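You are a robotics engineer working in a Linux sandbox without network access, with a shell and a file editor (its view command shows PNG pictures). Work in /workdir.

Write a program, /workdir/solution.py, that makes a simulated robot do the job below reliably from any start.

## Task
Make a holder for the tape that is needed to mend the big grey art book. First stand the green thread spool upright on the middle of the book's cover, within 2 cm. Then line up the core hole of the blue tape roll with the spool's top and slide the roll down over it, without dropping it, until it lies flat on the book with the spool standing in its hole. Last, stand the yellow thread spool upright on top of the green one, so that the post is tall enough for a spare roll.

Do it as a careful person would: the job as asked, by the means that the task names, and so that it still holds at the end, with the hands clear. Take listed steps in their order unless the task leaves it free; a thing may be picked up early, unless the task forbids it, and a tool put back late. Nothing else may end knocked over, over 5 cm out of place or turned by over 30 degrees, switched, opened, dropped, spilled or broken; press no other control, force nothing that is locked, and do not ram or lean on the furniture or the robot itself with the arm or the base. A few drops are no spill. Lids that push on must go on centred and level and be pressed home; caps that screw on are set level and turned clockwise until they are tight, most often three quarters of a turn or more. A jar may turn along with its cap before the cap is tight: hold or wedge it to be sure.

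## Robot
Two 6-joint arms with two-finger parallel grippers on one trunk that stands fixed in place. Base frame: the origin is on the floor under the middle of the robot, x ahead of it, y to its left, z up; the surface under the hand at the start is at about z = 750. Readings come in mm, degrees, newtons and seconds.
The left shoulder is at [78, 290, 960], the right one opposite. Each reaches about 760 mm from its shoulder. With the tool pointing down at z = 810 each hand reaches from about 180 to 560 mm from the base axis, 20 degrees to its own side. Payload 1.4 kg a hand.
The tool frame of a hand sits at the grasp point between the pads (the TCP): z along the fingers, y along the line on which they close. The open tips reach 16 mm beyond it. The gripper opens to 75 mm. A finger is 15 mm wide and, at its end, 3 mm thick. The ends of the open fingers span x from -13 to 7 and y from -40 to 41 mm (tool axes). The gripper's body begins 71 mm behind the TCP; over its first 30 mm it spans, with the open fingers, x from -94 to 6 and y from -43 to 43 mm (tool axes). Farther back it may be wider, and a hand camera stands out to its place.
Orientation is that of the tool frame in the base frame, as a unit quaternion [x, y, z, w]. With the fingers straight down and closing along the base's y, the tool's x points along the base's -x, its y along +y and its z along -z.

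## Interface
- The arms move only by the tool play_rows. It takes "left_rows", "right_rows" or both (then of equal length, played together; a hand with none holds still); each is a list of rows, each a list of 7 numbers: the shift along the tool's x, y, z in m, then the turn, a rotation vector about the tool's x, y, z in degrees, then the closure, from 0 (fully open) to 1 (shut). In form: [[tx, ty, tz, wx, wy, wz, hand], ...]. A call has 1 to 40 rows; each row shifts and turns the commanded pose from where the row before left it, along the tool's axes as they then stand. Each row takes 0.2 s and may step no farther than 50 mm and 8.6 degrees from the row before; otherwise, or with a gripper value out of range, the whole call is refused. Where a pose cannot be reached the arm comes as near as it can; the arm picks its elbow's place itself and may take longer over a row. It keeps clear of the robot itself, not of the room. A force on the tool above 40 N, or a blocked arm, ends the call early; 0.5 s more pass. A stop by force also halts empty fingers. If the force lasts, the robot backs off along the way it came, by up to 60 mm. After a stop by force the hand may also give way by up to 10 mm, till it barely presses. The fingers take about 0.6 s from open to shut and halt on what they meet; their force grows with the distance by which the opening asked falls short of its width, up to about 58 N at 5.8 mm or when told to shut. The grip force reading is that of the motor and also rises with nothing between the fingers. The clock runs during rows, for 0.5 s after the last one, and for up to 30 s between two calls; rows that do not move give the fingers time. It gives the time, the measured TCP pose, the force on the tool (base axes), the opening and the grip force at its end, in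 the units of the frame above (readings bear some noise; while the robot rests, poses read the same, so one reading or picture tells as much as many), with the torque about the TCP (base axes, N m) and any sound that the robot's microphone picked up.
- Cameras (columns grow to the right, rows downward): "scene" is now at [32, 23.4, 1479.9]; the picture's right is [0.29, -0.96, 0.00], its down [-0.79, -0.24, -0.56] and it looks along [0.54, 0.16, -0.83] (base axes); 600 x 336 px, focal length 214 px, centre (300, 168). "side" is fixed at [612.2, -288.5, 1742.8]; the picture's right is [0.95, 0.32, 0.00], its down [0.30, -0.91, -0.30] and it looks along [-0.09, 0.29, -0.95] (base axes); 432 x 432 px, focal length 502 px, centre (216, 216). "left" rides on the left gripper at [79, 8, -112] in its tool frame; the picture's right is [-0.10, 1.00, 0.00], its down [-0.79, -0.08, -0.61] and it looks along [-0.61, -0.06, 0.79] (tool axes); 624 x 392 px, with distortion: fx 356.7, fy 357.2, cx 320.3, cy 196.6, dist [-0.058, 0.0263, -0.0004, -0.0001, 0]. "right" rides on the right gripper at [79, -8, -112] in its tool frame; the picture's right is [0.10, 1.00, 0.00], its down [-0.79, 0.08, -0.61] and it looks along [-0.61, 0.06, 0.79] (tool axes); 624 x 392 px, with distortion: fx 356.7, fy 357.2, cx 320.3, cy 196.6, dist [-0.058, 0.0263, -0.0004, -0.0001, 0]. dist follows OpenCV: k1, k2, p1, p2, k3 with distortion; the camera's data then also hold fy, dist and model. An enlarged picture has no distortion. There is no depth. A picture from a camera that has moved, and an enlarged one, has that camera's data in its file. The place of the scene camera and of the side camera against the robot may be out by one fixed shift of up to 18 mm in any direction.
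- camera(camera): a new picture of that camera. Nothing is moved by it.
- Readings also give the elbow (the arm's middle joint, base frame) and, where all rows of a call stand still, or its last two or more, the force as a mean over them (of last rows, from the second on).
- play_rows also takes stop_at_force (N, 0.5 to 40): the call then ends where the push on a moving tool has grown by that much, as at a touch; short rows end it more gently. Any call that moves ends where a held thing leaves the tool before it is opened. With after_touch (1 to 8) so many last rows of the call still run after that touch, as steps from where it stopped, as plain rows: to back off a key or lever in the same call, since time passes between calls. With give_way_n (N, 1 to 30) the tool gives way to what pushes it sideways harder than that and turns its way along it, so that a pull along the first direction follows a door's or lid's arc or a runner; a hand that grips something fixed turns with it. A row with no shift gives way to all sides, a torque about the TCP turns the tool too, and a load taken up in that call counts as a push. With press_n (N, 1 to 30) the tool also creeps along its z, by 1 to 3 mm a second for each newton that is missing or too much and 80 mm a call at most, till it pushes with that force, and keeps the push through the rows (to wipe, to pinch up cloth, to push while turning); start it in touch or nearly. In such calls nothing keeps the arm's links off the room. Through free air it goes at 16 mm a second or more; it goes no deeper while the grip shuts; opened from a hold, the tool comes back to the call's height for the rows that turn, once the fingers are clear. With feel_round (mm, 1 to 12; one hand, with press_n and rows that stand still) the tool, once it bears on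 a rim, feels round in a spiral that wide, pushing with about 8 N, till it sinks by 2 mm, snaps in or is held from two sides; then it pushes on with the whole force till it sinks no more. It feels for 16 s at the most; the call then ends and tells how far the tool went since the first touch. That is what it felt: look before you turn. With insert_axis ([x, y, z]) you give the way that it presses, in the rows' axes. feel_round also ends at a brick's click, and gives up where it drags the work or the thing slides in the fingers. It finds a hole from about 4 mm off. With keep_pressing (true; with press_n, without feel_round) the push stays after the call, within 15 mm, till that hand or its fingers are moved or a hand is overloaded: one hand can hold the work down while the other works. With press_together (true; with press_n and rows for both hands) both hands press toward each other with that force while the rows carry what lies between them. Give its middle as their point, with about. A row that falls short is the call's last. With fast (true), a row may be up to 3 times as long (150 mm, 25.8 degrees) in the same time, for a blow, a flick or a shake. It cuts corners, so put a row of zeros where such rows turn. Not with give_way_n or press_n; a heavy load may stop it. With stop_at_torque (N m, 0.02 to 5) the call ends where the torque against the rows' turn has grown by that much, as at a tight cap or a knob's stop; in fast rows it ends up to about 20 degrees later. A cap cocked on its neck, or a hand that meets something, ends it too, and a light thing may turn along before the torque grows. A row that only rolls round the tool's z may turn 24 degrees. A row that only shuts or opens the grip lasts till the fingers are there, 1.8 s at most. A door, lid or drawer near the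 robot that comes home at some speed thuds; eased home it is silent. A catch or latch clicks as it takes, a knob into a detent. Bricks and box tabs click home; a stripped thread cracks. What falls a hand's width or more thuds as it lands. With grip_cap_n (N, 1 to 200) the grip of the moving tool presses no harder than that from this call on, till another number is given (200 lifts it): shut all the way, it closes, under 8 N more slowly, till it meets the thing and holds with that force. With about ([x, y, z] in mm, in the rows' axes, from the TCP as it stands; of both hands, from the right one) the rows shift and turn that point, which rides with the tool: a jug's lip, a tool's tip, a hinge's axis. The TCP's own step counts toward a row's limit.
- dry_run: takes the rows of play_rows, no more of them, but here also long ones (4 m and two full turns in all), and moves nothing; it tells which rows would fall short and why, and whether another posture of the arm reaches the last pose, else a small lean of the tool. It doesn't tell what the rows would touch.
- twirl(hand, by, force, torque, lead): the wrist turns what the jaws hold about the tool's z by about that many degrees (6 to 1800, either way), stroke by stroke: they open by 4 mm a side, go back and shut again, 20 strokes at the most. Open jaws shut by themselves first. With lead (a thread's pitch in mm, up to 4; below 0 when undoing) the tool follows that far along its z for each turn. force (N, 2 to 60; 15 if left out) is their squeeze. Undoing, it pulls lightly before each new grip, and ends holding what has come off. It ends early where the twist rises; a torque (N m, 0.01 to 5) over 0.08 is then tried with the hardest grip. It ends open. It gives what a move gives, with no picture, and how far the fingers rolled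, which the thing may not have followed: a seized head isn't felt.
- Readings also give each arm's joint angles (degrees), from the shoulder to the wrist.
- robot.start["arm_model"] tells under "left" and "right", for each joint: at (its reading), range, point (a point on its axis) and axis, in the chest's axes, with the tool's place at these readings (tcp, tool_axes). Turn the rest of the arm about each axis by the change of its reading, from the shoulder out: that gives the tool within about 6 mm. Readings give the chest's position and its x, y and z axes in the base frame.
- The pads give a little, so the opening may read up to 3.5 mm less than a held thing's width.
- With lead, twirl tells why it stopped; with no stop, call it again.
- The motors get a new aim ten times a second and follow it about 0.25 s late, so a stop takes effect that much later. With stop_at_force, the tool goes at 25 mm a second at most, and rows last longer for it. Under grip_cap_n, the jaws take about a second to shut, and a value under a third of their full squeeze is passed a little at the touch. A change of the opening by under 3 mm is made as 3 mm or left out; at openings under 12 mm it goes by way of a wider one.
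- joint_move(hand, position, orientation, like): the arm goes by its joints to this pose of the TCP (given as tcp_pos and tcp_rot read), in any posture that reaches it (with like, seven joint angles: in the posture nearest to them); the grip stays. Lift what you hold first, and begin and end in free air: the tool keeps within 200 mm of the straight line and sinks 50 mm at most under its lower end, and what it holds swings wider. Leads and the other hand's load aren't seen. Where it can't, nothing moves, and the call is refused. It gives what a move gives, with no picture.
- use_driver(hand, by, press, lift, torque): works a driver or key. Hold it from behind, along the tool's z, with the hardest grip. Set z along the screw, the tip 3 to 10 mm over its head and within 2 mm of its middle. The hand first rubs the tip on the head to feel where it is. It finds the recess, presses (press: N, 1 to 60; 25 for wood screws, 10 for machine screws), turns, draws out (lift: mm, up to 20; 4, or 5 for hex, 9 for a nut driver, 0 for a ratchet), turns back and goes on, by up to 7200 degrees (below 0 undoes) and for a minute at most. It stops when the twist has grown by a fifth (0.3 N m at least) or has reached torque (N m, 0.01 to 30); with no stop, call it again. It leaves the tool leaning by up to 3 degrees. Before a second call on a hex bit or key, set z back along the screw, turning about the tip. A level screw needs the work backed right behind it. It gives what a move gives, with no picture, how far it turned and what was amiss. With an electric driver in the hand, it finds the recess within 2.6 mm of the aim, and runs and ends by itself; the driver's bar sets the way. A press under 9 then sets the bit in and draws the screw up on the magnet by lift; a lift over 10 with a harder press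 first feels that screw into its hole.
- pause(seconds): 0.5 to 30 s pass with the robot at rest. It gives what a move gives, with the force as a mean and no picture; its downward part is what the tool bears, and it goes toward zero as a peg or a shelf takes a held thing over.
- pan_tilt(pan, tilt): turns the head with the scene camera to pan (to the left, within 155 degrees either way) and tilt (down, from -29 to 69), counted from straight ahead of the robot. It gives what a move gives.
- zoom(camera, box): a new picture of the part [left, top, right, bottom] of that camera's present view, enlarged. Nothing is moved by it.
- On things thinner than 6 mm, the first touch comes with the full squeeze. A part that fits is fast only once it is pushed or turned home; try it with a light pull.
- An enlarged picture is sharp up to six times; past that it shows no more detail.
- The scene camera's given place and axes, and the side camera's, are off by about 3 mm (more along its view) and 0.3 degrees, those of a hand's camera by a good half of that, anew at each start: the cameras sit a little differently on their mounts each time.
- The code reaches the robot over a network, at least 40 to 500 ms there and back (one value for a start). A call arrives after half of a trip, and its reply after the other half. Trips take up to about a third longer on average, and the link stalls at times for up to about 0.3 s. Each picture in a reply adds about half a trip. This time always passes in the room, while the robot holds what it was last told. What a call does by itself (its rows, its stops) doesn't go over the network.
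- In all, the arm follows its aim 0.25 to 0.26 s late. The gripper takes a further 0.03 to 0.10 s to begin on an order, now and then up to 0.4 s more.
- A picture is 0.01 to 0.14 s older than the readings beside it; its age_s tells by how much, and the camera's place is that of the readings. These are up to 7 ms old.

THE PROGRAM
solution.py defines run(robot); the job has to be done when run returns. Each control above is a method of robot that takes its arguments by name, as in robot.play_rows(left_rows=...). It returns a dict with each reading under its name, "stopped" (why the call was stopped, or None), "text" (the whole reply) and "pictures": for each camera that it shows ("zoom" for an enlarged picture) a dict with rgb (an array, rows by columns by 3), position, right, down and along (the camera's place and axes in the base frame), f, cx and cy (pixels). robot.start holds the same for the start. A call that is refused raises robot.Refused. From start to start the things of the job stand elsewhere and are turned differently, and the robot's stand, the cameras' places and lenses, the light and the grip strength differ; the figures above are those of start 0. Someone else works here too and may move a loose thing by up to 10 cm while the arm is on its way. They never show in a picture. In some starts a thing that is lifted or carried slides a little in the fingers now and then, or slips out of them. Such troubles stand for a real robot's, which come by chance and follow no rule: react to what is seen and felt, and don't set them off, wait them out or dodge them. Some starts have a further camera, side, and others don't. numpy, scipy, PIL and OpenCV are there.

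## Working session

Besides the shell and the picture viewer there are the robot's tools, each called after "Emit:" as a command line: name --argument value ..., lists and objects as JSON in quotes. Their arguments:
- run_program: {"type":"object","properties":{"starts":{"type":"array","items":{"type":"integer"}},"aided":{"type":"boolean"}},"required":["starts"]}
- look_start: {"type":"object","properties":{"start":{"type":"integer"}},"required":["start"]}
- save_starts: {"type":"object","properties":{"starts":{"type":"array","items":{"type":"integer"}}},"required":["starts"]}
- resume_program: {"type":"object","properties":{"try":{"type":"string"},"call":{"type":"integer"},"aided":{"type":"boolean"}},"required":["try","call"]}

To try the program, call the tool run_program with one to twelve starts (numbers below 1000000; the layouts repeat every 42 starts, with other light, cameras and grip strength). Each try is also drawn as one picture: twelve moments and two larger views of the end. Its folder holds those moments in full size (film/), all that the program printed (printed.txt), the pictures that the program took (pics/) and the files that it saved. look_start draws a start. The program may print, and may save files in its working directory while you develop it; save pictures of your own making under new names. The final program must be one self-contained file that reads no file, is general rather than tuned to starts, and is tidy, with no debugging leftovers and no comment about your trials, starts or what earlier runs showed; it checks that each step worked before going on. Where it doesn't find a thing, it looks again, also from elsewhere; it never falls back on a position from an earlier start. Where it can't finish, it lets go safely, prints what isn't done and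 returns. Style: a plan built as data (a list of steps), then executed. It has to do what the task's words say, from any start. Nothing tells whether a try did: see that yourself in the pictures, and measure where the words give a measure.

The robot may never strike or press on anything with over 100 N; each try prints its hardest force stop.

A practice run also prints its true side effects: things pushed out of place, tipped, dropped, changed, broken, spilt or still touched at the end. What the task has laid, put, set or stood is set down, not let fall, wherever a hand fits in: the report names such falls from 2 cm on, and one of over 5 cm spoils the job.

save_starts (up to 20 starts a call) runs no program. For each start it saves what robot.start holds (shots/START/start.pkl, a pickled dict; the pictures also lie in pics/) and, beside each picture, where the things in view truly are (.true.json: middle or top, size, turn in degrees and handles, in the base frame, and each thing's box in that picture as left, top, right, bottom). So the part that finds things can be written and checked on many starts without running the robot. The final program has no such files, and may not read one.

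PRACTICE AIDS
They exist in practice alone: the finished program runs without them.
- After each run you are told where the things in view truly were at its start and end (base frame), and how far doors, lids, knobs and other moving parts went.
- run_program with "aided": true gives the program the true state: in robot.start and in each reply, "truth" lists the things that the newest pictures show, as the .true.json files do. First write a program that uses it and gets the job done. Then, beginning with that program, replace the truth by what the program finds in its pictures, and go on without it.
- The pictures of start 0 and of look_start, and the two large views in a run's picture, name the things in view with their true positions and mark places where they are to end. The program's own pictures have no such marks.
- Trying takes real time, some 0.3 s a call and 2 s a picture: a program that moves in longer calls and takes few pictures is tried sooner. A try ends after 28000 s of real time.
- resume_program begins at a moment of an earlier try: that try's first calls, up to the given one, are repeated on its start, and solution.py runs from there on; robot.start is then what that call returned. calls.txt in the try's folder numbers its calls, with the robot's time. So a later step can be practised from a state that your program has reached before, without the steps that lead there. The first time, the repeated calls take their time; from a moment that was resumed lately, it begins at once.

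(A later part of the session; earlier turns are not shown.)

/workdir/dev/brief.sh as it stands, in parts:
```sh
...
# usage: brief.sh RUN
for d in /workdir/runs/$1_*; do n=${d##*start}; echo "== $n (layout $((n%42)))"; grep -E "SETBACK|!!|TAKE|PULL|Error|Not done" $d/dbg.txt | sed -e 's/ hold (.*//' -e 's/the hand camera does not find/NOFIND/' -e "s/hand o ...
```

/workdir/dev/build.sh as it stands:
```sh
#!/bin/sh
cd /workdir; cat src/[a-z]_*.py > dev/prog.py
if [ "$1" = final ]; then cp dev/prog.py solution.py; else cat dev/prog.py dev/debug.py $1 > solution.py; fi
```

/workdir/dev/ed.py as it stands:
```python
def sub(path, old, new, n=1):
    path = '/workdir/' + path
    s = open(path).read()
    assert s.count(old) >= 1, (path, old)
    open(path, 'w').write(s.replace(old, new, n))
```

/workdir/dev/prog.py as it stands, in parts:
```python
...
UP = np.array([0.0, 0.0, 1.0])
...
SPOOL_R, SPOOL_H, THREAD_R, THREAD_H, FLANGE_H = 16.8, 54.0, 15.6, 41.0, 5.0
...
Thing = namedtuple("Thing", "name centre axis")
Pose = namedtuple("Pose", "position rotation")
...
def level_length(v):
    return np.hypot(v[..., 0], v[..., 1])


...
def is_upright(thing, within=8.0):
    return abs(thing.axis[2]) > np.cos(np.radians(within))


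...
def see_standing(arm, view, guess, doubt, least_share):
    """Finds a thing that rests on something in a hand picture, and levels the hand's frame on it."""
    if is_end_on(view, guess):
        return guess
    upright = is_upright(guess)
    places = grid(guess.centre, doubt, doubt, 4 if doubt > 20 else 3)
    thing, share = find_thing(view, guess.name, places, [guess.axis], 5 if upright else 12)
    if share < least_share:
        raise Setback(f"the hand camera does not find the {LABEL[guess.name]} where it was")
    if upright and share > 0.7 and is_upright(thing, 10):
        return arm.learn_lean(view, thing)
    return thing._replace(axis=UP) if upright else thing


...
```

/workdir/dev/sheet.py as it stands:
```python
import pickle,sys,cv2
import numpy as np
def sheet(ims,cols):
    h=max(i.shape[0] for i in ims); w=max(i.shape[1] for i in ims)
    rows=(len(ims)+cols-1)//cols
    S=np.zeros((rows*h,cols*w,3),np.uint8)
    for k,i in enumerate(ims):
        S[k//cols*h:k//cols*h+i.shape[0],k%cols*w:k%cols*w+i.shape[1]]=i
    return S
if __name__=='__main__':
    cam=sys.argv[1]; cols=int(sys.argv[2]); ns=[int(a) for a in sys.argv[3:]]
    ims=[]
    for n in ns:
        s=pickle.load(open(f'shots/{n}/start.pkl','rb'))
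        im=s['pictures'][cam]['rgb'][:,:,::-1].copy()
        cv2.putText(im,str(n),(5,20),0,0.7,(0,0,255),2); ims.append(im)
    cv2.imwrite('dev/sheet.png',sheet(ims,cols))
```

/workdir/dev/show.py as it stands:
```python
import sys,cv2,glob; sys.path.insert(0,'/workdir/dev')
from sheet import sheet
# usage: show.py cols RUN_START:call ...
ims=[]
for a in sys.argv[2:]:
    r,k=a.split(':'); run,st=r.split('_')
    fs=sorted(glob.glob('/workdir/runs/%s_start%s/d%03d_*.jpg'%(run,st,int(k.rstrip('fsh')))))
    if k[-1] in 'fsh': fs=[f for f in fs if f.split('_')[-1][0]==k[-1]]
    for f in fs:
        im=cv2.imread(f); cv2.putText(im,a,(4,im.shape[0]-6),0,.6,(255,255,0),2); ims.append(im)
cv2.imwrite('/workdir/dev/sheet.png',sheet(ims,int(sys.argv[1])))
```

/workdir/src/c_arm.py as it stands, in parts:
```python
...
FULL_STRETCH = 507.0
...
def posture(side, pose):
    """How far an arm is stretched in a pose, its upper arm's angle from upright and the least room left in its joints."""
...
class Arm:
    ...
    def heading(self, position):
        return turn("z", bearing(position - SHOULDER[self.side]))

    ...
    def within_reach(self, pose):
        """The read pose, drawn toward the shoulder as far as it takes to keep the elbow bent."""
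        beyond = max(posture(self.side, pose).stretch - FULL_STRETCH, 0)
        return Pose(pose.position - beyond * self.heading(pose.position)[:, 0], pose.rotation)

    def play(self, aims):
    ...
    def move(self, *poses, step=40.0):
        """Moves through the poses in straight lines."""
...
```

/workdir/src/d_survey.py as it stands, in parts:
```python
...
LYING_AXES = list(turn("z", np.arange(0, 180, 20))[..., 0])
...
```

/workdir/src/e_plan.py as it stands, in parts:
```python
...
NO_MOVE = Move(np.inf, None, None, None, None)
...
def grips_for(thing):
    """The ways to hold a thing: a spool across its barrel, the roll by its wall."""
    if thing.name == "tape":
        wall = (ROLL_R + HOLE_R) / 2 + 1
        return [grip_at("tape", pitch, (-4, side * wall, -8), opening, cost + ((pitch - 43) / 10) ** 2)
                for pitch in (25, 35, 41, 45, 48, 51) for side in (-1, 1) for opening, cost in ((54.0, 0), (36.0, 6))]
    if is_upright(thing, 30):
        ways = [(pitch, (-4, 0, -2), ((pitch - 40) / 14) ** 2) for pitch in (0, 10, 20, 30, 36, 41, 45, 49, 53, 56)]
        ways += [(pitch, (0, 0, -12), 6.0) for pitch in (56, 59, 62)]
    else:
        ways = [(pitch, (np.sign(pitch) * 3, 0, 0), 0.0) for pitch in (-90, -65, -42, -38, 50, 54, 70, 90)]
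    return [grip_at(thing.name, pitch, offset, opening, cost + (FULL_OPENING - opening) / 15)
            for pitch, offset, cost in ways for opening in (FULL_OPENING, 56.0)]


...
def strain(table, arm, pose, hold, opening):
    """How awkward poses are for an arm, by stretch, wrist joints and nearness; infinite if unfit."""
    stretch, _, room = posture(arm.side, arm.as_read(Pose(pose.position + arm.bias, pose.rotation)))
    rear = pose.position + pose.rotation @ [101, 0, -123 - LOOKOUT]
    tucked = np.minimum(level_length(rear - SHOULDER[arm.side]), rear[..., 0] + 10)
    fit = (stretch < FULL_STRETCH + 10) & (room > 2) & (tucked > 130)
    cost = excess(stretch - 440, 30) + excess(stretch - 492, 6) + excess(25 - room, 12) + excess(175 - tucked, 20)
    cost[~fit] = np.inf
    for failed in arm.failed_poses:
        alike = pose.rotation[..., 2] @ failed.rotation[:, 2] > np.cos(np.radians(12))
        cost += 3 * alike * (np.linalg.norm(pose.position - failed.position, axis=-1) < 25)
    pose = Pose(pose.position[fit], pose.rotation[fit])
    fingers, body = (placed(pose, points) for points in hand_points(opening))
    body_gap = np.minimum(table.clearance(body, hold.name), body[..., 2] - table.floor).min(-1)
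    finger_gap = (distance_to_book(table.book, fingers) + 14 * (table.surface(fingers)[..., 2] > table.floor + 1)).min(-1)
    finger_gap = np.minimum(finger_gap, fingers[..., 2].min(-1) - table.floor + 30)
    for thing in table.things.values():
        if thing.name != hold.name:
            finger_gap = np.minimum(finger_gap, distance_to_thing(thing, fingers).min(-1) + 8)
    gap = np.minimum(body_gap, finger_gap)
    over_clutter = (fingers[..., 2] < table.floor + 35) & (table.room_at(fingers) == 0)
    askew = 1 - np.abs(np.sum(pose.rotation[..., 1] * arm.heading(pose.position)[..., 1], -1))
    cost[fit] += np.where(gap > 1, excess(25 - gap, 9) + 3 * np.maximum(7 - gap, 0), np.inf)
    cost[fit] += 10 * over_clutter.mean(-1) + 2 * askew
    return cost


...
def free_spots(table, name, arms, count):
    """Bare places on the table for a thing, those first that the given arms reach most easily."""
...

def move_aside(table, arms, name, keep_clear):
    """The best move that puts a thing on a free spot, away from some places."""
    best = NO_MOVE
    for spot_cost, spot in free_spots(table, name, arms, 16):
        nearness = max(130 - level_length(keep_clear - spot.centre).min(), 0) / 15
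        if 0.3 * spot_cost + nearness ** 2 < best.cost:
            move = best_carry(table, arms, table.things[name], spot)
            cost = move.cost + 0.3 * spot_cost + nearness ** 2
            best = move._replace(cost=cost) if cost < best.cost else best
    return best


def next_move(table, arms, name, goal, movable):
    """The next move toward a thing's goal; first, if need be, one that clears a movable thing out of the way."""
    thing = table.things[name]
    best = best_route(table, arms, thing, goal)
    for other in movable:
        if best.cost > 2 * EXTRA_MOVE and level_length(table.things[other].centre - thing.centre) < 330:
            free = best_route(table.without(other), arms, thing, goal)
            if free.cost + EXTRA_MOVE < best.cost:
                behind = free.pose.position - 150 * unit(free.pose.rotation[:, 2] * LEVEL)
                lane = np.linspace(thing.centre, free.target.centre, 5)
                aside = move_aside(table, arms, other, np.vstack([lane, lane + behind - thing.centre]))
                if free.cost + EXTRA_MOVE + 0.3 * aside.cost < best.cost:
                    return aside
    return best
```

```bash
cd /workdir; for d in runs/028_*; do echo "== $d"; grep -E "SCEN|SETBACK|!!|TAKE|PULL|DROP|Not done|axis|not found" $d/dbg.txt | sed -e 's/ hold (.*//' -e 's/the hand camera does not find/NOFIND/' | uniq | cut -c1-200; done; grep -E "SURVEY" runs/028_start25[45]/dbg.txt | cut -c15-190
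```

```text
== runs/028_start246
SCENARIO ('green', 'take', 45)
#9 TAKE green right cost 0.3 pitch 37 yaw -25 d369
#21 DROP green take
#25 SETBACK dropped on purpose
#33 SURVEY book (430.9 5.9 788.3 133.3) green (146.5 -145.2 -25.0) axis(1.0 0.3 0.0) yellow (187.3 -239.4 -9.1) tape (305.9 -45.0 -23.9)
#39 SURVEY book (430.9 5.9 788.3 133.3) green (146.5 -145.2 -25.0) axis(1.0 0.3 0.0) yellow (187.3 -239.4 -9.1) tape (305.9 -45.0 -23.9)
#45 SURVEY book (430.9 5.9 788.3 133.3) green (146.6 -145.2 -25.1) axis(1.0 0.3 0.0) yellow (187.3 -239.4 -9.1) tape (305.9 -45.0 -23.9)
Not done: stand the green spool on the middle of the book; slide the tape roll down over the green spool; stand the yellow spool on top of the green one
== runs/028_start250
SCENARIO ('yellow', 'take', 45)
#9 TAKE green left cost 0.6 pitch 42 yaw 43 d325
#40 TAKE tape left cost 5.0 pitch 48 yaw 14 d491
#72 TAKE yellow left cost 0.2 pitch 45 yaw 4 d425
#85 DROP yellow take
#89 SETBACK dropped on purpose
#99 SURVEY book (634.5 295.0 791.9 88.6) green (0.8 -0.7 27.0) yellow (-104.6 -375.5 -21.3) axis(-1.0 0.2 -0.0) tape (3.3 8.9 12.1)
#99 TAKE yellow right cost 7.9 pitch 48 yaw -36 d377
#128 TAKE yellow left cost 0.2 pitch 45 yaw 1 d304
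== runs/028_start253
SCENARIO ('green', 'put2', 60)
#9 TAKE green left cost 2.2 pitch 54 yaw 2 d468
#27 DROP green put2
#31 SETBACK dropped on purpose
#38 TAKE green left cost 1.5 pitch 50 yaw 5 d467
#45 SETBACK NOFIND the green spool where it was
#52 TAKE green left cost 1.3 pitch 53 yaw -14 d451
#81 PULL tape right cost 15.2 pitch 54 yaw -11 d484
#101 TAKE tape right cost 6.9 pitch 45 yaw 4 d452
#130 TAKE tape left cost 2.5 pitch 48 yaw 3 d319
#163 TAKE yellow right cost 5.4 pitch 41 yaw 3 d305
#191 TAKE yellow left cost 1.5 pitch 53 yaw 0 d291
== runs/028_start254
SCENARIO ('blind', 'yellow', 0)
#40 TAKE green left cost 1.4 pitch 50 yaw -3 d468
#47 SETBACK something has been moved
#85 TAKE green left cost 1.9 pitch 50 yaw 17 d474
#104 SETBACK something has been moved
#150 PULL tape right cost 17.0 pitch 54 yaw -65 d481
#157 SETBACK something has been moved
#195 PULL tape right cost 20.3 pitch 54 yaw -65 d480
#202 SETBACK something has been moved
#240 PULL tape right cost 23.6 pitch 54 yaw -65 d481
#247 SETBACK something has been moved
#285 PULL tape right cost 23.1 pitch 58 yaw -31 d485
#293 SETBACK something has been moved
#331 PULL tape right cost 27.5 pitch 54 yaw -65 d480
#338 SETBACK something has been moved
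#376 PULL tape right cost 29.5 pitch 66 yaw -57 d436
#427 TAKE tape right cost 6.6 pitch 48 yaw 13 d455
#434 SETBACK something has been moved
#472 TAKE tape right cost 7.1 pitch 48 yaw -7 d466
#479 SETBACK something has been moved
#517 TAKE tape right cost 7.3 pitch 48 yaw 34 d465
#535 SETBACK something has been moved
== runs/028_start255
SCENARIO ('blind', 'tape', 0)
#38 TAKE green left cost 2.0 pitch 49 yaw 62 d449
#46 SETBACK the green spool has been moved
#82 TAKE green left cost 5.7 pitch 49 yaw -12 d452
#143 TAKE tape right cost 22.3 pitch 51 yaw 22 d504
#158 SETBACK the fingers do not get to the tape roll
#165 PULL tape right cost 21.5 pitch 58 yaw 37 d480
#182 TAKE tape right cost 10.4 pitch 45 yaw -20 d469
#215 TAKE tape left cost 3.0 pitch 48 yaw -35 d439
#249 TAKE yellow left cost 1.4 pitch 53 yaw 1 d425
== runs/028_start258
SCENARIO ('green', 'take', 45)
#9 TAKE green right cost 4.4 pitch 54 yaw 15 d369
#16 SETBACK NOFIND the green spool where it was
#23 TAKE green right cost 3.8 pitch 53 yaw 49 d340
#36 DROP green take
#40 SETBACK dropped on purpose
#50 SURVEY book (615.1 61.2 791.1 7.4) green (-173.3 -131.6 -17.9) axis(0.0 1.0 -0.0) yellow (-207.0 -280.0 -9.0) tape (-24.9 -381.9 -24.0)
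#50 TAKE green right cost 8.4 pitch 39 yaw -122 d411
#84 TAKE tape right cost 3.3 pitch 48 yaw -3 d343
#116 TAKE yellow left cost 0.7 pitch 50 yaw -4 d455
== runs/028_start262
SCENARIO ('yellow', 'take', 45)
#9 TAKE green left cost 0.6 pitch 37 yaw -2 d401
#40 TAKE tape right cost 4.4 pitch 51 yaw -10 d456
#72 TAKE yellow left cost 0.5 pitch 41 yaw -3 d447
#87 DROP yellow take
#91 SETBACK dropped on purpose
#101 SURVEY book (372.7 265.0 794.2 176.0) green (1.4 -5.2 27.0) yellow (41.2 -419.6 -25.1) axis(0.8 0.6 -0.0) tape (10.0 -10.6 12.0)
#101 TAKE yellow right cost 4.0 pitch 25 yaw 12 d483
  !! 103 play_rows None [('right hand out of reach, approached as far as the arm can', 'row 16 (row 16: joint 4 at its end (1 is at the shoulder); short by 10.0 mm and 2.0 degrees)')]
#103 SETBACK the right arm was stopped: it does not reach so far
  !! 104 play_rows None [('right hand out of reach, approached as far as the arm can', 'row 1 (row 1: joint 4 at its end (1 is at the shoulder); short by 12.0 mm and 0.0 degrees)')]
#114 SURVEY book (372.7 264.9 794.2 176.0) green (1.3 -5.2 27.1) yellow (41.3 -419.6 -25.4) axis(0.8 0.6 -0.0) tape (10.0 -10.5 12.0)
#114 TAKE yellow left cost 6.0 pitch 39 yaw -93 d447
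#127 SETBACK the fingers do not get to the yellow spool
#137 SURVEY book (372.7 264.9 794.3 176.0) green (1.3 -5.2 27.0) yellow (49.1 -425.5 -25.5) axis(0.9 0.5 -0.0) tape (10.0 -10.5 12.0)
#137 TAKE yellow left cost 6.7 pitch 43 yaw 84 d458
#150 SETBACK the fingers do not get to the yellow spool
#160 SURVEY book (372.7 264.9 794.3 176.0) green (1.3 -5.2 27.0) yellow (51.3 -436.2 -24.6) axis(0.8 0.5 -0.0) tape (10.0 -10.5 12.0)
#160 TAKE yellow right cost 6.6 pitch 22 yaw 13 d496
  !! 162 play_rows None [('right hand out of reach, approached as far as the arm can', 'row 15 (row 15: joint 4 at its end (1 is at the shoulder); short by 18.0 mm and 4.0 degrees)')]
#162 SETBACK the right arm was stopped: it does not reach so far
  !! 163 play_rows None [('right hand out of reach, approached as far as the arm can', 'row 1 (row 1: joint 4 at its end (1 is at the shoulder); short by 12.0 mm and 0.0 degrees)')]
#173 SURVEY book (372.7 264.9 794.3 176.0) green (1.3 -5.2 27.0) yellow (51.3 -436.1 -24.6) axis(0.8 0.5 -0.0) tape (10.0 -10.5 12.0)
#173 TAKE yellow left cost 7.2 pitch 54 yaw 85 d462
#187 SETBACK the fingers do not get to the yellow spool
#197 SURVEY book (372.7 264.9 794.3 176.0) green (1.3 -5.2 27.0) yellow (51.3 -436.2 -24.6) axis(0.8 0.5 -0.0) tape (10.0 -10.5 12.0)
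#197 TAKE yellow right cost 7.3 pitch 38 yaw 13 d487
  !! 199 play_rows None [('right hand out of reach, approached as far as the arm can', 'row 17 (row 17: joint 4 at its end (1 is at the shoulder); short by 6.0 mm and 1.0 degrees)')]
#199 SETBACK the right arm was stopped: it does not reach so far
  !! 200 play_rows None [('right hand out of reach, approached as far as the arm can', 'row 1 (row 1: joint 4 at its end (1 is at the shoulder); short by 12.0 mm and 0.0 degrees)')]
#210 SURVEY book (372.7 264.9 794.3 176.0) green (1.3 -5.2 27.0) yellow (51.3 -436.1 -24.6) axis(0.8 0.5 -0.0) tape (10.0 -10.5 12.0)
#210 TAKE yellow right cost 7.6 pitch 47 yaw 13 d236
#240 TAKE yellow left cost 0.5 pitch 41 yaw 0 d314
== runs/028_start265
SCENARIO ('green', 'put2', 60)
#9 TAKE green left cost 5.4 pitch 54 yaw -3 d446
#15 SETBACK the green spool has been moved
#22 TAKE green right cost 8.6 pitch 42 yaw -5 d382
#42 DROP green put2
#46 SETBACK dropped on purpose
#56 SURVEY book (684.1 58.1 788.6 174.2) green (-205.1 -52.8 -19.5) axis(-0.7 0.7 -0.0) yellow (-40.8 -316.0 -9.1) tape (97.5 -320.5 -23.5)
#56 TAKE green left cost 12.1 pitch 49 yaw -11 d334
#85 TAKE green left cost 4.5 pitch 54 yaw -6 d276
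#114 TAKE yellow right cost 0.4 pitch 45 yaw 6 d449
#145 PULL tape right cost 21.5 pitch 54 yaw -37 d493
#162 TAKE tape right cost 10.7 pitch 45 yaw 12 d450
#191 TAKE tape left cost 5.9 pitch 48 yaw -9 d268
#224 TAKE yellow left cost 5.8 pitch 53 yaw -2 d301
254/dbg.txt:#35 SURVEY book (648.8 119.6 786.0 82.2) green (-151.8 -285.4 -9.2) tape (103.8 -306.6 -24.0)
254/dbg.txt:#40 SURVEY book (648.8 119.6 786.0 82.2) green (-151.8 -285.4 -9.2) tape (103.8 -306.6 -24.0) yellow (-16.4 -431.3 -9.0)
254/dbg.txt:#47 SURVEY book (648.8 119.6 786.0 82.2) green (-151.8 -285.4 -9.2) tape (103.8 -306.6 -24.0) yellow (2.4 -368.9 -9.2)
254/dbg.txt:#80 SURVEY book (648.7 119.5 785.9 82.2) green (-151.7 -285.2 -9.2) tape (103.8 -306.5 -24.0)
254/dbg.txt:#85 SURVEY book (648.7 119.5 785.9 82.2) green (-151.7 -285.2 -9.2) tape (103.8 -306.5 -24.0) yellow (-16.1 -430.0 -9.1)
254/dbg.txt:#104 SURVEY book (648.7 119.5 785.9 82.2) tape (103.8 -306.5 -24.0) yellow (2.5 -368.9 -9.2)
254/dbg.txt:#145 SURVEY book (648.6 119.5 786.0 82.2) green (-1.2 -5.8 26.8) tape (103.8 -306.6 -24.0)
254/dbg.txt:#150 SURVEY book (648.6 119.5 786.0 82.2) green (-1.2 -5.8 26.8) tape (103.8 -306.6 -24.0) yellow (-9.1 -404.2 -9.0)
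254/dbg.txt:#157 SURVEY book (648.6 119.5 786.0 82.2) green (-1.2 -5.8 26.8) tape (103.8 -306.6 -24.0) yellow (2.6 -368.9 -9.2)
254/dbg.txt:#190 SURVEY book (648.7 119.5 786.2 82.2) green (-1.4 -5.8 26.8) tape (103.7 -306.4 -24.0)
254/dbg.txt:#195 SURVEY book (648.7 119.5 786.2 82.2) green (-1.4 -5.8 26.8) tape (103.7 -306.4 -24.0) yellow (-9.1 -404.3 -9.0)
254/dbg.txt:#202 SURVEY book (648.7 119.5 786.2 82.2) green (-1.4 -5.8 26.8) tape (103.7 -306.4 -24.0) yellow (2.4 -368.8 -9.2)
254/dbg.txt:#235 SURVEY book (648.7 119.5 786.0 82.2) green (-1.2 -5.7 26.8) tape (103.8 -306.5 -24.0)
254/dbg.txt:#240 SURVEY book (648.7 119.5 786.0 82.2) green (-1.2 -5.7 26.8) tape (103.8 -306.5 -24.0) yellow (-8.6 -404.5 -9.0)
254/dbg.txt:#247 SURVEY book (648.7 119.5 786.0 82.2) green (-1.2 -5.7 26.8) tape (103.8 -306.5 -24.0) yellow (2.6 -368.9 -9.2)
254/dbg.txt:#280 SURVEY book (648.7 119.5 786.2 82.2) green (-1.4 -5.7 26.8) tape (103.7 -306.5 -24.0)
254/dbg.txt:#285 SURVEY book (648.7 119.5 786.2 82.2) green (-1.4 -5.7 26.8) tape (103.7 -306.5 -24.0) yellow (-8.8 -404.0 -9.1)
254/dbg.txt:#293 SURVEY book (648.7 119.5 786.2 82.2) green (-1.4 -5.7 26.8) tape (103.7 -306.5 -24.0) yellow (2.3 -368.7 -9.2)
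254/dbg.txt:#326 SURVEY book (648.7 119.5 786.1 82.2) green (-1.3 -5.7 26.8) tape (103.6 -306.5 -24.0)
254/dbg.txt:#331 SURVEY book (648.7 119.5 786.1 82.2) green (-1.3 -5.7 26.8) tape (103.6 -306.5 -24.0) yellow (-9.1 -404.3 -9.0)
254/dbg.txt:#338 SURVEY book (648.7 119.5 786.1 82.2) green (-1.3 -5.7 26.8) tape (103.6 -306.5 -24.0) yellow (2.4 -368.9 -9.2)
254/dbg.txt:#371 SURVEY book (648.7 119.5 786.0 82.2) green (-1.2 -5.7 26.8) tape (103.8 -306.5 -23.9)
254/dbg.txt:#376 SURVEY book (648.7 119.5 786.0 82.2) green (-1.2 -5.7 26.8) tape (103.8 -306.5 -23.9) yellow (-7.5 -405.2 -9.0)
254/dbg.txt:#422 SURVEY book (648.9 119.6 785.9 82.2) green (-1.2 -5.8 26.8) tape (26.6 -283.2 -24.0)
254/dbg.txt:#427 SURVEY book (648.9 119.6 785.9 82.2) green (-1.2 -5.8 26.8) tape (26.6 -283.2 -24.0) yellow (-9.9 -403.7 -9.1)
254/dbg.txt:#434 SURVEY book (648.9 119.6 785.9 82.2) green (-1.2 -5.8 26.8) tape (26.6 -283.2 -24.0) yellow (2.4 -368.8 -9.1)
254/dbg.txt:#467 SURVEY book (648.8 119.5 785.8 82.2) green (-1.1 -5.7 26.8) tape (26.6 -283.2 -24.0)
254/dbg.txt:#472 SURVEY book (648.8 119.5 785.8 82.2) green (-1.1 -5.7 26.8) tape (26.6 -283.2 -24.0) yellow (-7.2 -405.3 -9.1)
254/dbg.txt:#479 SURVEY book (648.8 119.5 785.8 82.2) green (-1.1 -5.7 26.8) tape (26.6 -283.2 -24.0) yellow (2.6 -368.8 -9.2)
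254/dbg.txt:#512 SURVEY book (648.9 119.7 785.7 82.2) green (-1.0 -5.8 26.8) tape (26.7 -283.3 -24.0)
254/dbg.txt:#517 SURVEY book (648.9 119.7 785.7 82.2) green (-1.0 -5.8 26.8) tape (26.7 -283.3 -24.0) yellow (-8.5 -407.0 -9.1)
254/dbg.txt:#535 SURVEY book (648.9 119.7 785.7 82.2) green (-1.0 -5.8 26.8) yellow (2.6 -369.1 -9.2)
255/dbg.txt:#35 SURVEY book (670.5 193.2 785.7 92.2) green (-163.8 -179.4 -9.0) yellow (-153.2 -285.5 -9.0)
255/dbg.txt:#38 SURVEY book (670.5 193.2 785.7 92.2) green (-163.8 -179.4 -9.0) yellow (-153.2 -285.5 -9.0) tape (39.0 -323.9 -44.4)
255/dbg.txt:#79 SURVEY book (669.7 192.9 786.2 92.3) green (-71.2 -178.1 -9.0) yellow (-152.8 -285.2 -8.9)
255/dbg.txt:#82 SURVEY book (669.7 192.9 786.2 92.3) green (-71.2 -178.1 -9.0) yellow (-152.8 -285.2 -8.9) tape (52.2 -328.2 -23.8)
255/dbg.txt:#140 SURVEY book (669.3 192.9 786.5 92.2) green (2.0 -3.2 26.9) yellow (-152.5 -285.2 -9.0)
255/dbg.txt:#143 SURVEY book (669.3 192.9 786.5 92.2) green (2.0 -3.2 26.9) yellow (-152.5 -285.2 -9.0) tape (57.5 -325.9 -23.7)
255/dbg.txt:#165 SURVEY book (669.4 192.8 786.4 92.2) green (2.1 -3.0 26.9) yellow (-152.5 -285.1 -9.0) tape (59.5 -313.7 -23.7)
255/dbg.txt:#165 SURVEY book (669.4 192.8 786.4 92.2) green (2.1 -3.0 26.9) yellow (-152.5 -285.1 -9.0) tape (59.5 -313.7 -23.7)
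255/dbg.txt:#182 SURVEY book (670.3 193.0 785.9 92.2) green (1.6 -3.1 27.0) yellow (-153.1 -285.3 -8.9) tape (-11.5 -339.9 -23.6)
255/dbg.txt:#182 SURVEY book (670.3 193.0 785.9 92.2) green (1.6 -3.1 27.0) yellow (-153.1 -285.3 -8.9) tape (-11.5 -339.9 -23.6)
255/dbg.txt:#215 SURVEY book (669.2 192.7 786.6 92.2) green (2.1 -3.0 26.9) yellow (-152.5 -285.0 -8.9) tape (-96.5 -203.5 -23.8)
255/dbg.txt:#215 SURVEY book (669.2 192.7 786.6 92.2) green (2.1 -3.0 26.9) yellow (-152.5 -285.0 -8.9) tape (-96.5 -203.5 -23.8)
255/dbg.txt:#249 SURVEY book (669.4 192.9 786.4 92.3) green (2.2 -3.2 27.0) yellow (-152.5 -285.2 -9.0) tape (3.0 -12.6 12.2)
255/dbg.txt:#249 SURVEY book (669.4 192.9 786.4 92.3) green (2.2 -3.2 27.0) yellow (-152.5 -285.2 -9.0) tape (3.0 -12.6 12.2)
255/dbg.txt:#281 SURVEY book (669.3 192.9 786.5 92.2) green (2.3 -3.2 27.0) yellow (2.9 -4.1 80.8) tape (3.0 -12.6 12.1)
255/dbg.txt:#281 SURVEY book (669.3 192.9 786.5 92.2) green (2.3 -3.2 27.0) yellow (2.9 -4.1 80.8) tape (3.0 -12.6 12.1)
```

```bash
cd /workdir; sed -n '/^#114 TAKE/,/#127 SETBACK/p;/^#137 TAKE/,/#150 SETBACK/p' runs/028_start262/dbg.txt | cut -c1-160; sed -n '/^#143 TAKE/,/#158 SETBACK/p' runs/028_start255/dbg.txt | cut -c1-160; python3 dev/show.py 3 028_262:121 028_262:123 028_262:127 028_262:144 028_262:146 028_262:150
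```

```text
#114 TAKE yellow left cost 6.0 pitch 39 yaw -93 d447 hold (-1.0 0.0 2.8)
   #115 l n2 at (199.2 519.9 999.8) lag (-0.5 0.6 -0.2) d366 F (-2.1 -0.8 -2.0) w55.5/0 
   #116 l n30 at (349.6 -145.9 932.0) lag (-3.4 1.5 2.0) d442 F (-4.3 0.8 -1.2) w55.5/0 
   #117 l n4 at (350.3 -150.7 867.9) lag (1.0 -0.5 6.5) d426 F (-1.6 0.2 2.4) w55.5/0 
  book sides (0.3 0.2 1.0 1.0)
  #118 find green s0.00 {'standing_only': True, 'by_head': True} None
  #118 refresh False
  #119 see yellow s1.00 moved (-5.7 -3.8 -0.3) rel (47.3 31.2 -102.2) lean (-0.2 2.8 0.2)
   #120 l n4 at (379.6 -161.4 818.6) lag (-1.5 -0.8 4.7) d425 F (-6.8 0.8 2.6) w55.5/0 
  #121 see yellow s1.00 moved (0.7 3.7 4.2) rel (23.6 15.2 -48.7) lean (-0.2 2.8 0.2)
   #122 l n4 at (401.3 -176.6 788.3) lag (1.4 -6.9 20.6) d444 F (-9.2 0.9 4.5) w55.5/0 
  #123 see yellow s0.98 moved (2.6 1.8 -1.1) rel (1.4 7.9 -19.5) lean (-0.2 2.8 0.2)
   #124 l n1 at (409.3 -178.5 789.0) lag (7.8 -9.4 25.7) d443 F (-5.8 0.2 4.4) w55.5/0 
  #125 see yellow s0.93 moved (3.6 0.7 1.6) rel (-1.1 3.3 -18.6) lean (-0.2 2.8 0.2)
   #126 l n1 at (414.5 -180.2 789.3) lag (11.9 -7.3 26.0) d440 F (5.1 -3.7 3.6) w55.5/0 
  #127 see yellow s0.93 moved (5.1 0.3 -0.8) rel (-0.5 0.4 -19.6) lean (-0.2 2.8 0.2)
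#127 SETBACK the fingers do not get to the yellow spool
#137 TAKE yellow left cost 6.7 pitch 43 yaw 84 d458 hold (-1.0 0.0 2.8)
   #138 l n2 at (199.3 519.9 999.3) lag (-0.5 0.5 -0.7) d366 F (-2.1 0.3 -1.4) w55.5/0 
   #139 l n29 at (413.1 -105.1 932.6) lag (-1.5 2.2 2.6) d460 F (-9.8 -3.2 -0.8) w55.5/0 
   #140 l n4 at (414.7 -106.7 866.4) lag (0.8 2.3 6.5) d445 F (-5.9 -1.6 2.1) w55.5/0 
  book sides (0.8 0.7 0.5 0.1)
  #141 refresh False
  #142 see yellow s0.93 moved (-7.3 0.6 0.9) rel (45.6 -47.2 -95.6) lean (-0.2 2.8 0.2)
   #143 l n4 at (407.9 -146.7 824.9) lag (0.1 1.1 7.9) d442 F (0.6 0.3 1.2) w55.5/0 
  #144 see yellow s0.98 moved (3.6 -2.0 -3.2) rel (24.4 -16.7 -57.3) lean (-0.2 2.8 0.2)
   #145 l n5 at (415.7 -170.5 788.3) lag (1.0 9.0 26.3) d461 F (-9.2 -0.3 5.2) w55.5/0 
  #146 see yellow s0.97 moved (0.8 -0.8 -1.0) rel (1.7 -9.0 -21.7) lean (-0.2 2.8 0.2)
   #147 l n1 at (417.8 -179.6 789.5) lag (9.6 14.0 28.6) d456 F (3.0 5.0 5.0) w55.5/0 
  #148 see yellow s0.83 moved (6.3 -2.4 0.6) rel (-0.4 -7.6 -22.3) lean (-0.2 2.8 0.2)
   #149 l n1 at (415.4 -186.6 789.3) lag (10.6 8.3 28.4) d456 F (-3.8 1.6 5.5) w55.4/0 
  #150 see yellow s0.85 moved (4.7 -1.4 0.3) rel (0.1 -3.0 -21.9) lean (-0.2 2.8 0.2)
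#150 SETBACK the fingers do not get to the yellow spool
#143 TAKE tape right cost 22.3 pitch 51 yaw 22 d504 hold (8.7 -48.0 1.9)
   #144 r n2 at (199.1 -518.9 1000.6) lag (-1.4 -0.2 0.6) d374 F (0.6 -0.4 0.5) w54.0/0 
   #145 r n18 at (637.3 -147.2 930.8) lag (-3.0 -3.5 0.8) d494 F (-6.6 0.3 -1.8) w54.0/0 
   #146 r n5 at (641.2 -146.4 856.5) lag (1.0 -3.7 7.9) d471 F (3.7 -0.8 2.7) w54.0/0 
  book sides (1.0 0.8 0.9 1.0)
  #149 refresh False
  #150 see tape s0.94 moved (6.8 7.4 -16.2) rel (92.9 -1.6 -109.9) lean (-0.9 -5.4 -0.0)
   #151 r n6 at (680.6 -103.1 797.0) lag (-1.5 -3.9 3.2) d504 F (5.8 -1.2 0.5) w54.0/0 
  #152 see tape s1.00 moved (-0.3 -0.9 -6.3) rel (41.8 -36.4 -56.6) lean (-1.1 -6.2 0.0)
   #153 r n4 at (686.0 -93.2 756.9) lag (4.8 -5.1 11.8) d507 F (-3.8 -1.2 2.7) w54.0/0 
  #154 see tape s0.68 moved (7.0 -0.5 5.8) rel (40.1 -45.1 -10.8) lean (-1.1 -6.2 0.0)
   #155 r n1 at (690.0 -92.0 759.7) lag (8.9 -6.0 14.6) d507 F (2.3 -1.8 1.4) w54.0/0 
  #156 see tape s0.68 moved (0.4 -0.0 -0.6) rel (36.3 -45.0 -14.2) lean (-1.1 -6.2 0.0)
   #157 r n1 at (690.0 -92.0 759.8) lag (8.9 -6.1 14.7) d507 F (3.0 -1.5 0.8) w54.0/0 
  #158 see tape s0.66 moved (0.0 0.1 -0.1) rel (36.3 -44.9 -14.4) lean (-1.1 -6.2 0.0)
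#158 SETBACK the fingers do not get to the tape roll
```

View /workdir/dev/sheet.png

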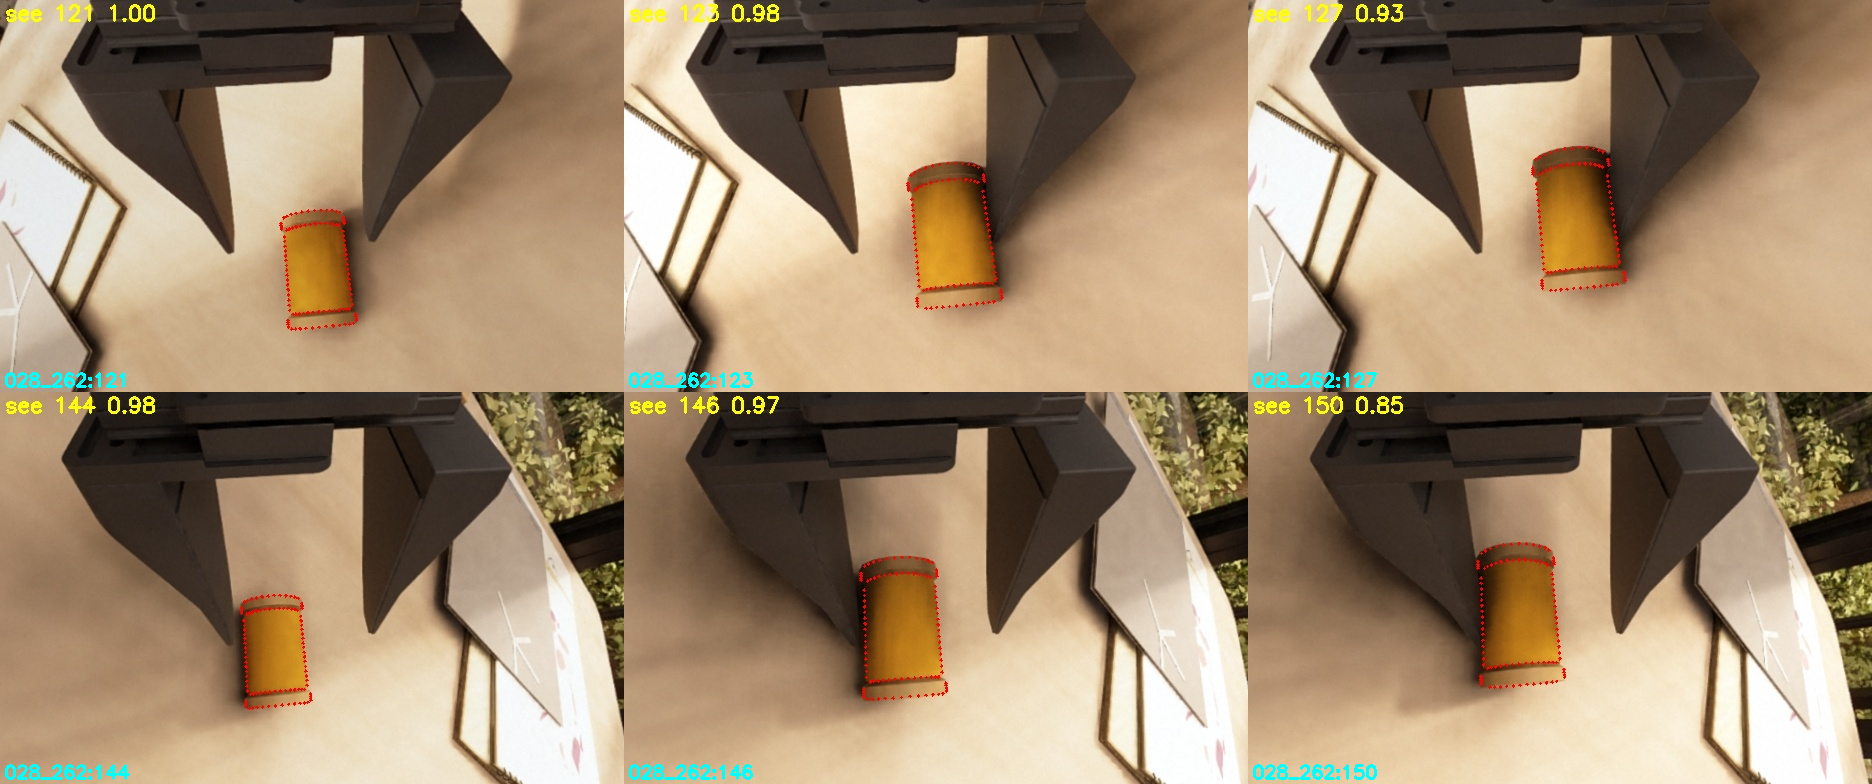

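```bash
cd /workdir/dev; python3 - <<'EOF'
from ed import sub
sub('src/e_plan.py','fingers[..., 2].min(-1) - table.floor + 30)','3 * (fingers[..., 2].min(-1) - table.floor) + 25)')
sub('src/e_plan.py','''        ways = [(pitch, (np.sign(pitch) * 3, 0, 0), 0.0) for pitch in (-90, -65, -42, -38, 50, 54, 70, 90)]
''','''        ways = [(pitch, (np.sign(pitch) * out, 0, 0), out / 4) for pitch in (-90, -65, -40, 50, 70, 90) for out in (3, 9)]
''')
sub('src/c_arm.py','''        beyond = max(posture(self.side, pose).stretch - FULL_STRETCH, 0)
        return Pose(pose.position - beyond * self.heading(pose.position)[:, 0], pose.rotation)
''','''        for _ in range(3):
            beyond = max(posture(self.side, pose).stretch - FULL_STRETCH, 0)
            pose = Pose(pose.position - beyond * self.heading(pose.position)[:, 0], pose.rotation)
        return pose
''')
sub('src/e_plan.py','''def move_aside(table, arms, name, keep_clear):
    """The best move that puts a thing on a free spot, away from some places."""
    best = NO_MOVE
    for spot_cost, spot in free_spots(table, name, arms, 16):
        nearness = max(130 - level_length(keep_clear - spot.centre).min(), 0) / 15
        if 0.3 * spot_cost + nearness ** 2 < best.cost:
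''','''def move_aside(table, arms, name, keep_clear, lying_axis=None):
    """The best move that puts a thing on a free spot, away from some places; a spool may be left lying."""
    best = NO_MOVE
    for spot_cost, spot in free_spots(table, name, arms, 16):
        nearness = max(130 - level_length(keep_clear - spot.centre).min(), 0) / 15
        if lying_axis is not None:
            spot = Thing(name, spot.centre + (SPOOL_R - SPOOL_H / 2) * UP, lying_axis)
        if 0.3 * spot_cost + nearness ** 2 < best.cost:
''')
sub('src/e_plan.py','''                    return aside
    return best
''','''                    return aside
    if not np.isfinite(best.cost) and name != "tape" and not is_upright(thing, 30):
        moves = [move_aside(table, arms, name, np.array([thing.centre]), axis) for axis in LYING_AXES[::2]]
        return min(moves, key=lambda move: move.cost)
    return best
''')
EOF
sh build.sh; cat t4.py
```

```text
from sc import *
from prog import *
import time
HEIGHT_ORDER=['green','tape','yellow']
def mk(S):
    class R: start={k:v for k,v in pickle.load(open('/workdir/shots/0/start.pkl','rb')).items()}
    tb=Table(R); v=View(S['wide']); vb=View(S['book']); C=search_book(v)
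    F=[(*fit_book(vb,align_book(vb,c)),c[4]) for c in C]; tb.book=max(F,key=lambda f:f[1].mean()+.5*f[2])[0]
    P=tb.surface(np.pad(MAP.reshape(-1,2),((0,0),(0,1))))
    for n in HEIGHT: tb.things[n]=find_thing(v,n,P+UP*HEIGHT[n]/2,[UP],1,1)[0]
    tb.map_bare(v); return tb,[Arm(R,s) for s in('left','right')],v
def desc(ch,goal):
    where=ch.target
    if not np.isfinite(ch.cost): return 'NONE'
    R=ch.pose.rotation; a=ch.arm; L=a.heading(ch.pose.position).T@R
    return '%s%s%s c%.0f p%.0f d%.0f%s'%(where.name[0],'H' if ch.grip.opening==0 else '',a.side[0].upper(),ch.cost,np.degrees(np.arccos(-R[2,2])),posture(a.side,ch.pose)[0],'' if where is goal else '>')
if __name__=='__main__':
  ims=[]
  for S in scenes(map(int,sys.argv[1:]) if sys.argv[1:] else range(42,84)):
    tb,arms,v=mk(S); line='%d'%(S['n']-42); t0=time.time()
    col,_,_=map_view(v,tb.floor); im=col[...,::-1].astype(np.uint8).copy(); im[tb.bare>0,1]//=2
    for n in('green','tape','yellow'):
        goal=resting_on(n,tb.book[:3]+UP*54*(n=='yellow'))
        for k in range(5):
            ch=next_move(tb,arms,n,goal,list(HEIGHT_ORDER[HEIGHT_ORDER.index(n)+1:])); where=ch.target; line+=(' | ' if k==0 else ' ')+desc(ch,goal)
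            if where is None: break
            tb.things[where.name]=where
            if where is goal: break
            u=(where.centre[:2]-MAP[0,0])/4; cv2.circle(im,(int(u[1]),int(u[0])),int(RADIUS[where.name]/4),(255,255,255),1)
    print(line,'%.0fs'%(time.time()-t0)); ims.append(np.ascontiguousarray(im[::-1,::-1][:-20,45:-45]))
  cv2.imwrite('sheet.png',sheet(ims,6))
```

```bash
cd /workdir; ls; wc -l src/*.py solution.py; cat dev/build.sh
```

```text
dev
pics
runs
sheet.png
shots
solution.py
src
start0
   105 src/a_head.py
   361 src/b_vision.py
   216 src/c_arm.py
   155 src/d_survey.py
   214 src/e_plan.py
   232 src/f_skills.py
   134 src/g_job.py
  1514 solution.py
  2931 total
#!/bin/sh
cd /workdir; cat src/[a-z]_*.py > dev/prog.py
if [ "$1" = final ]; then cp dev/prog.py solution.py; else cat dev/prog.py dev/debug.py $1 > solution.py; fi
```

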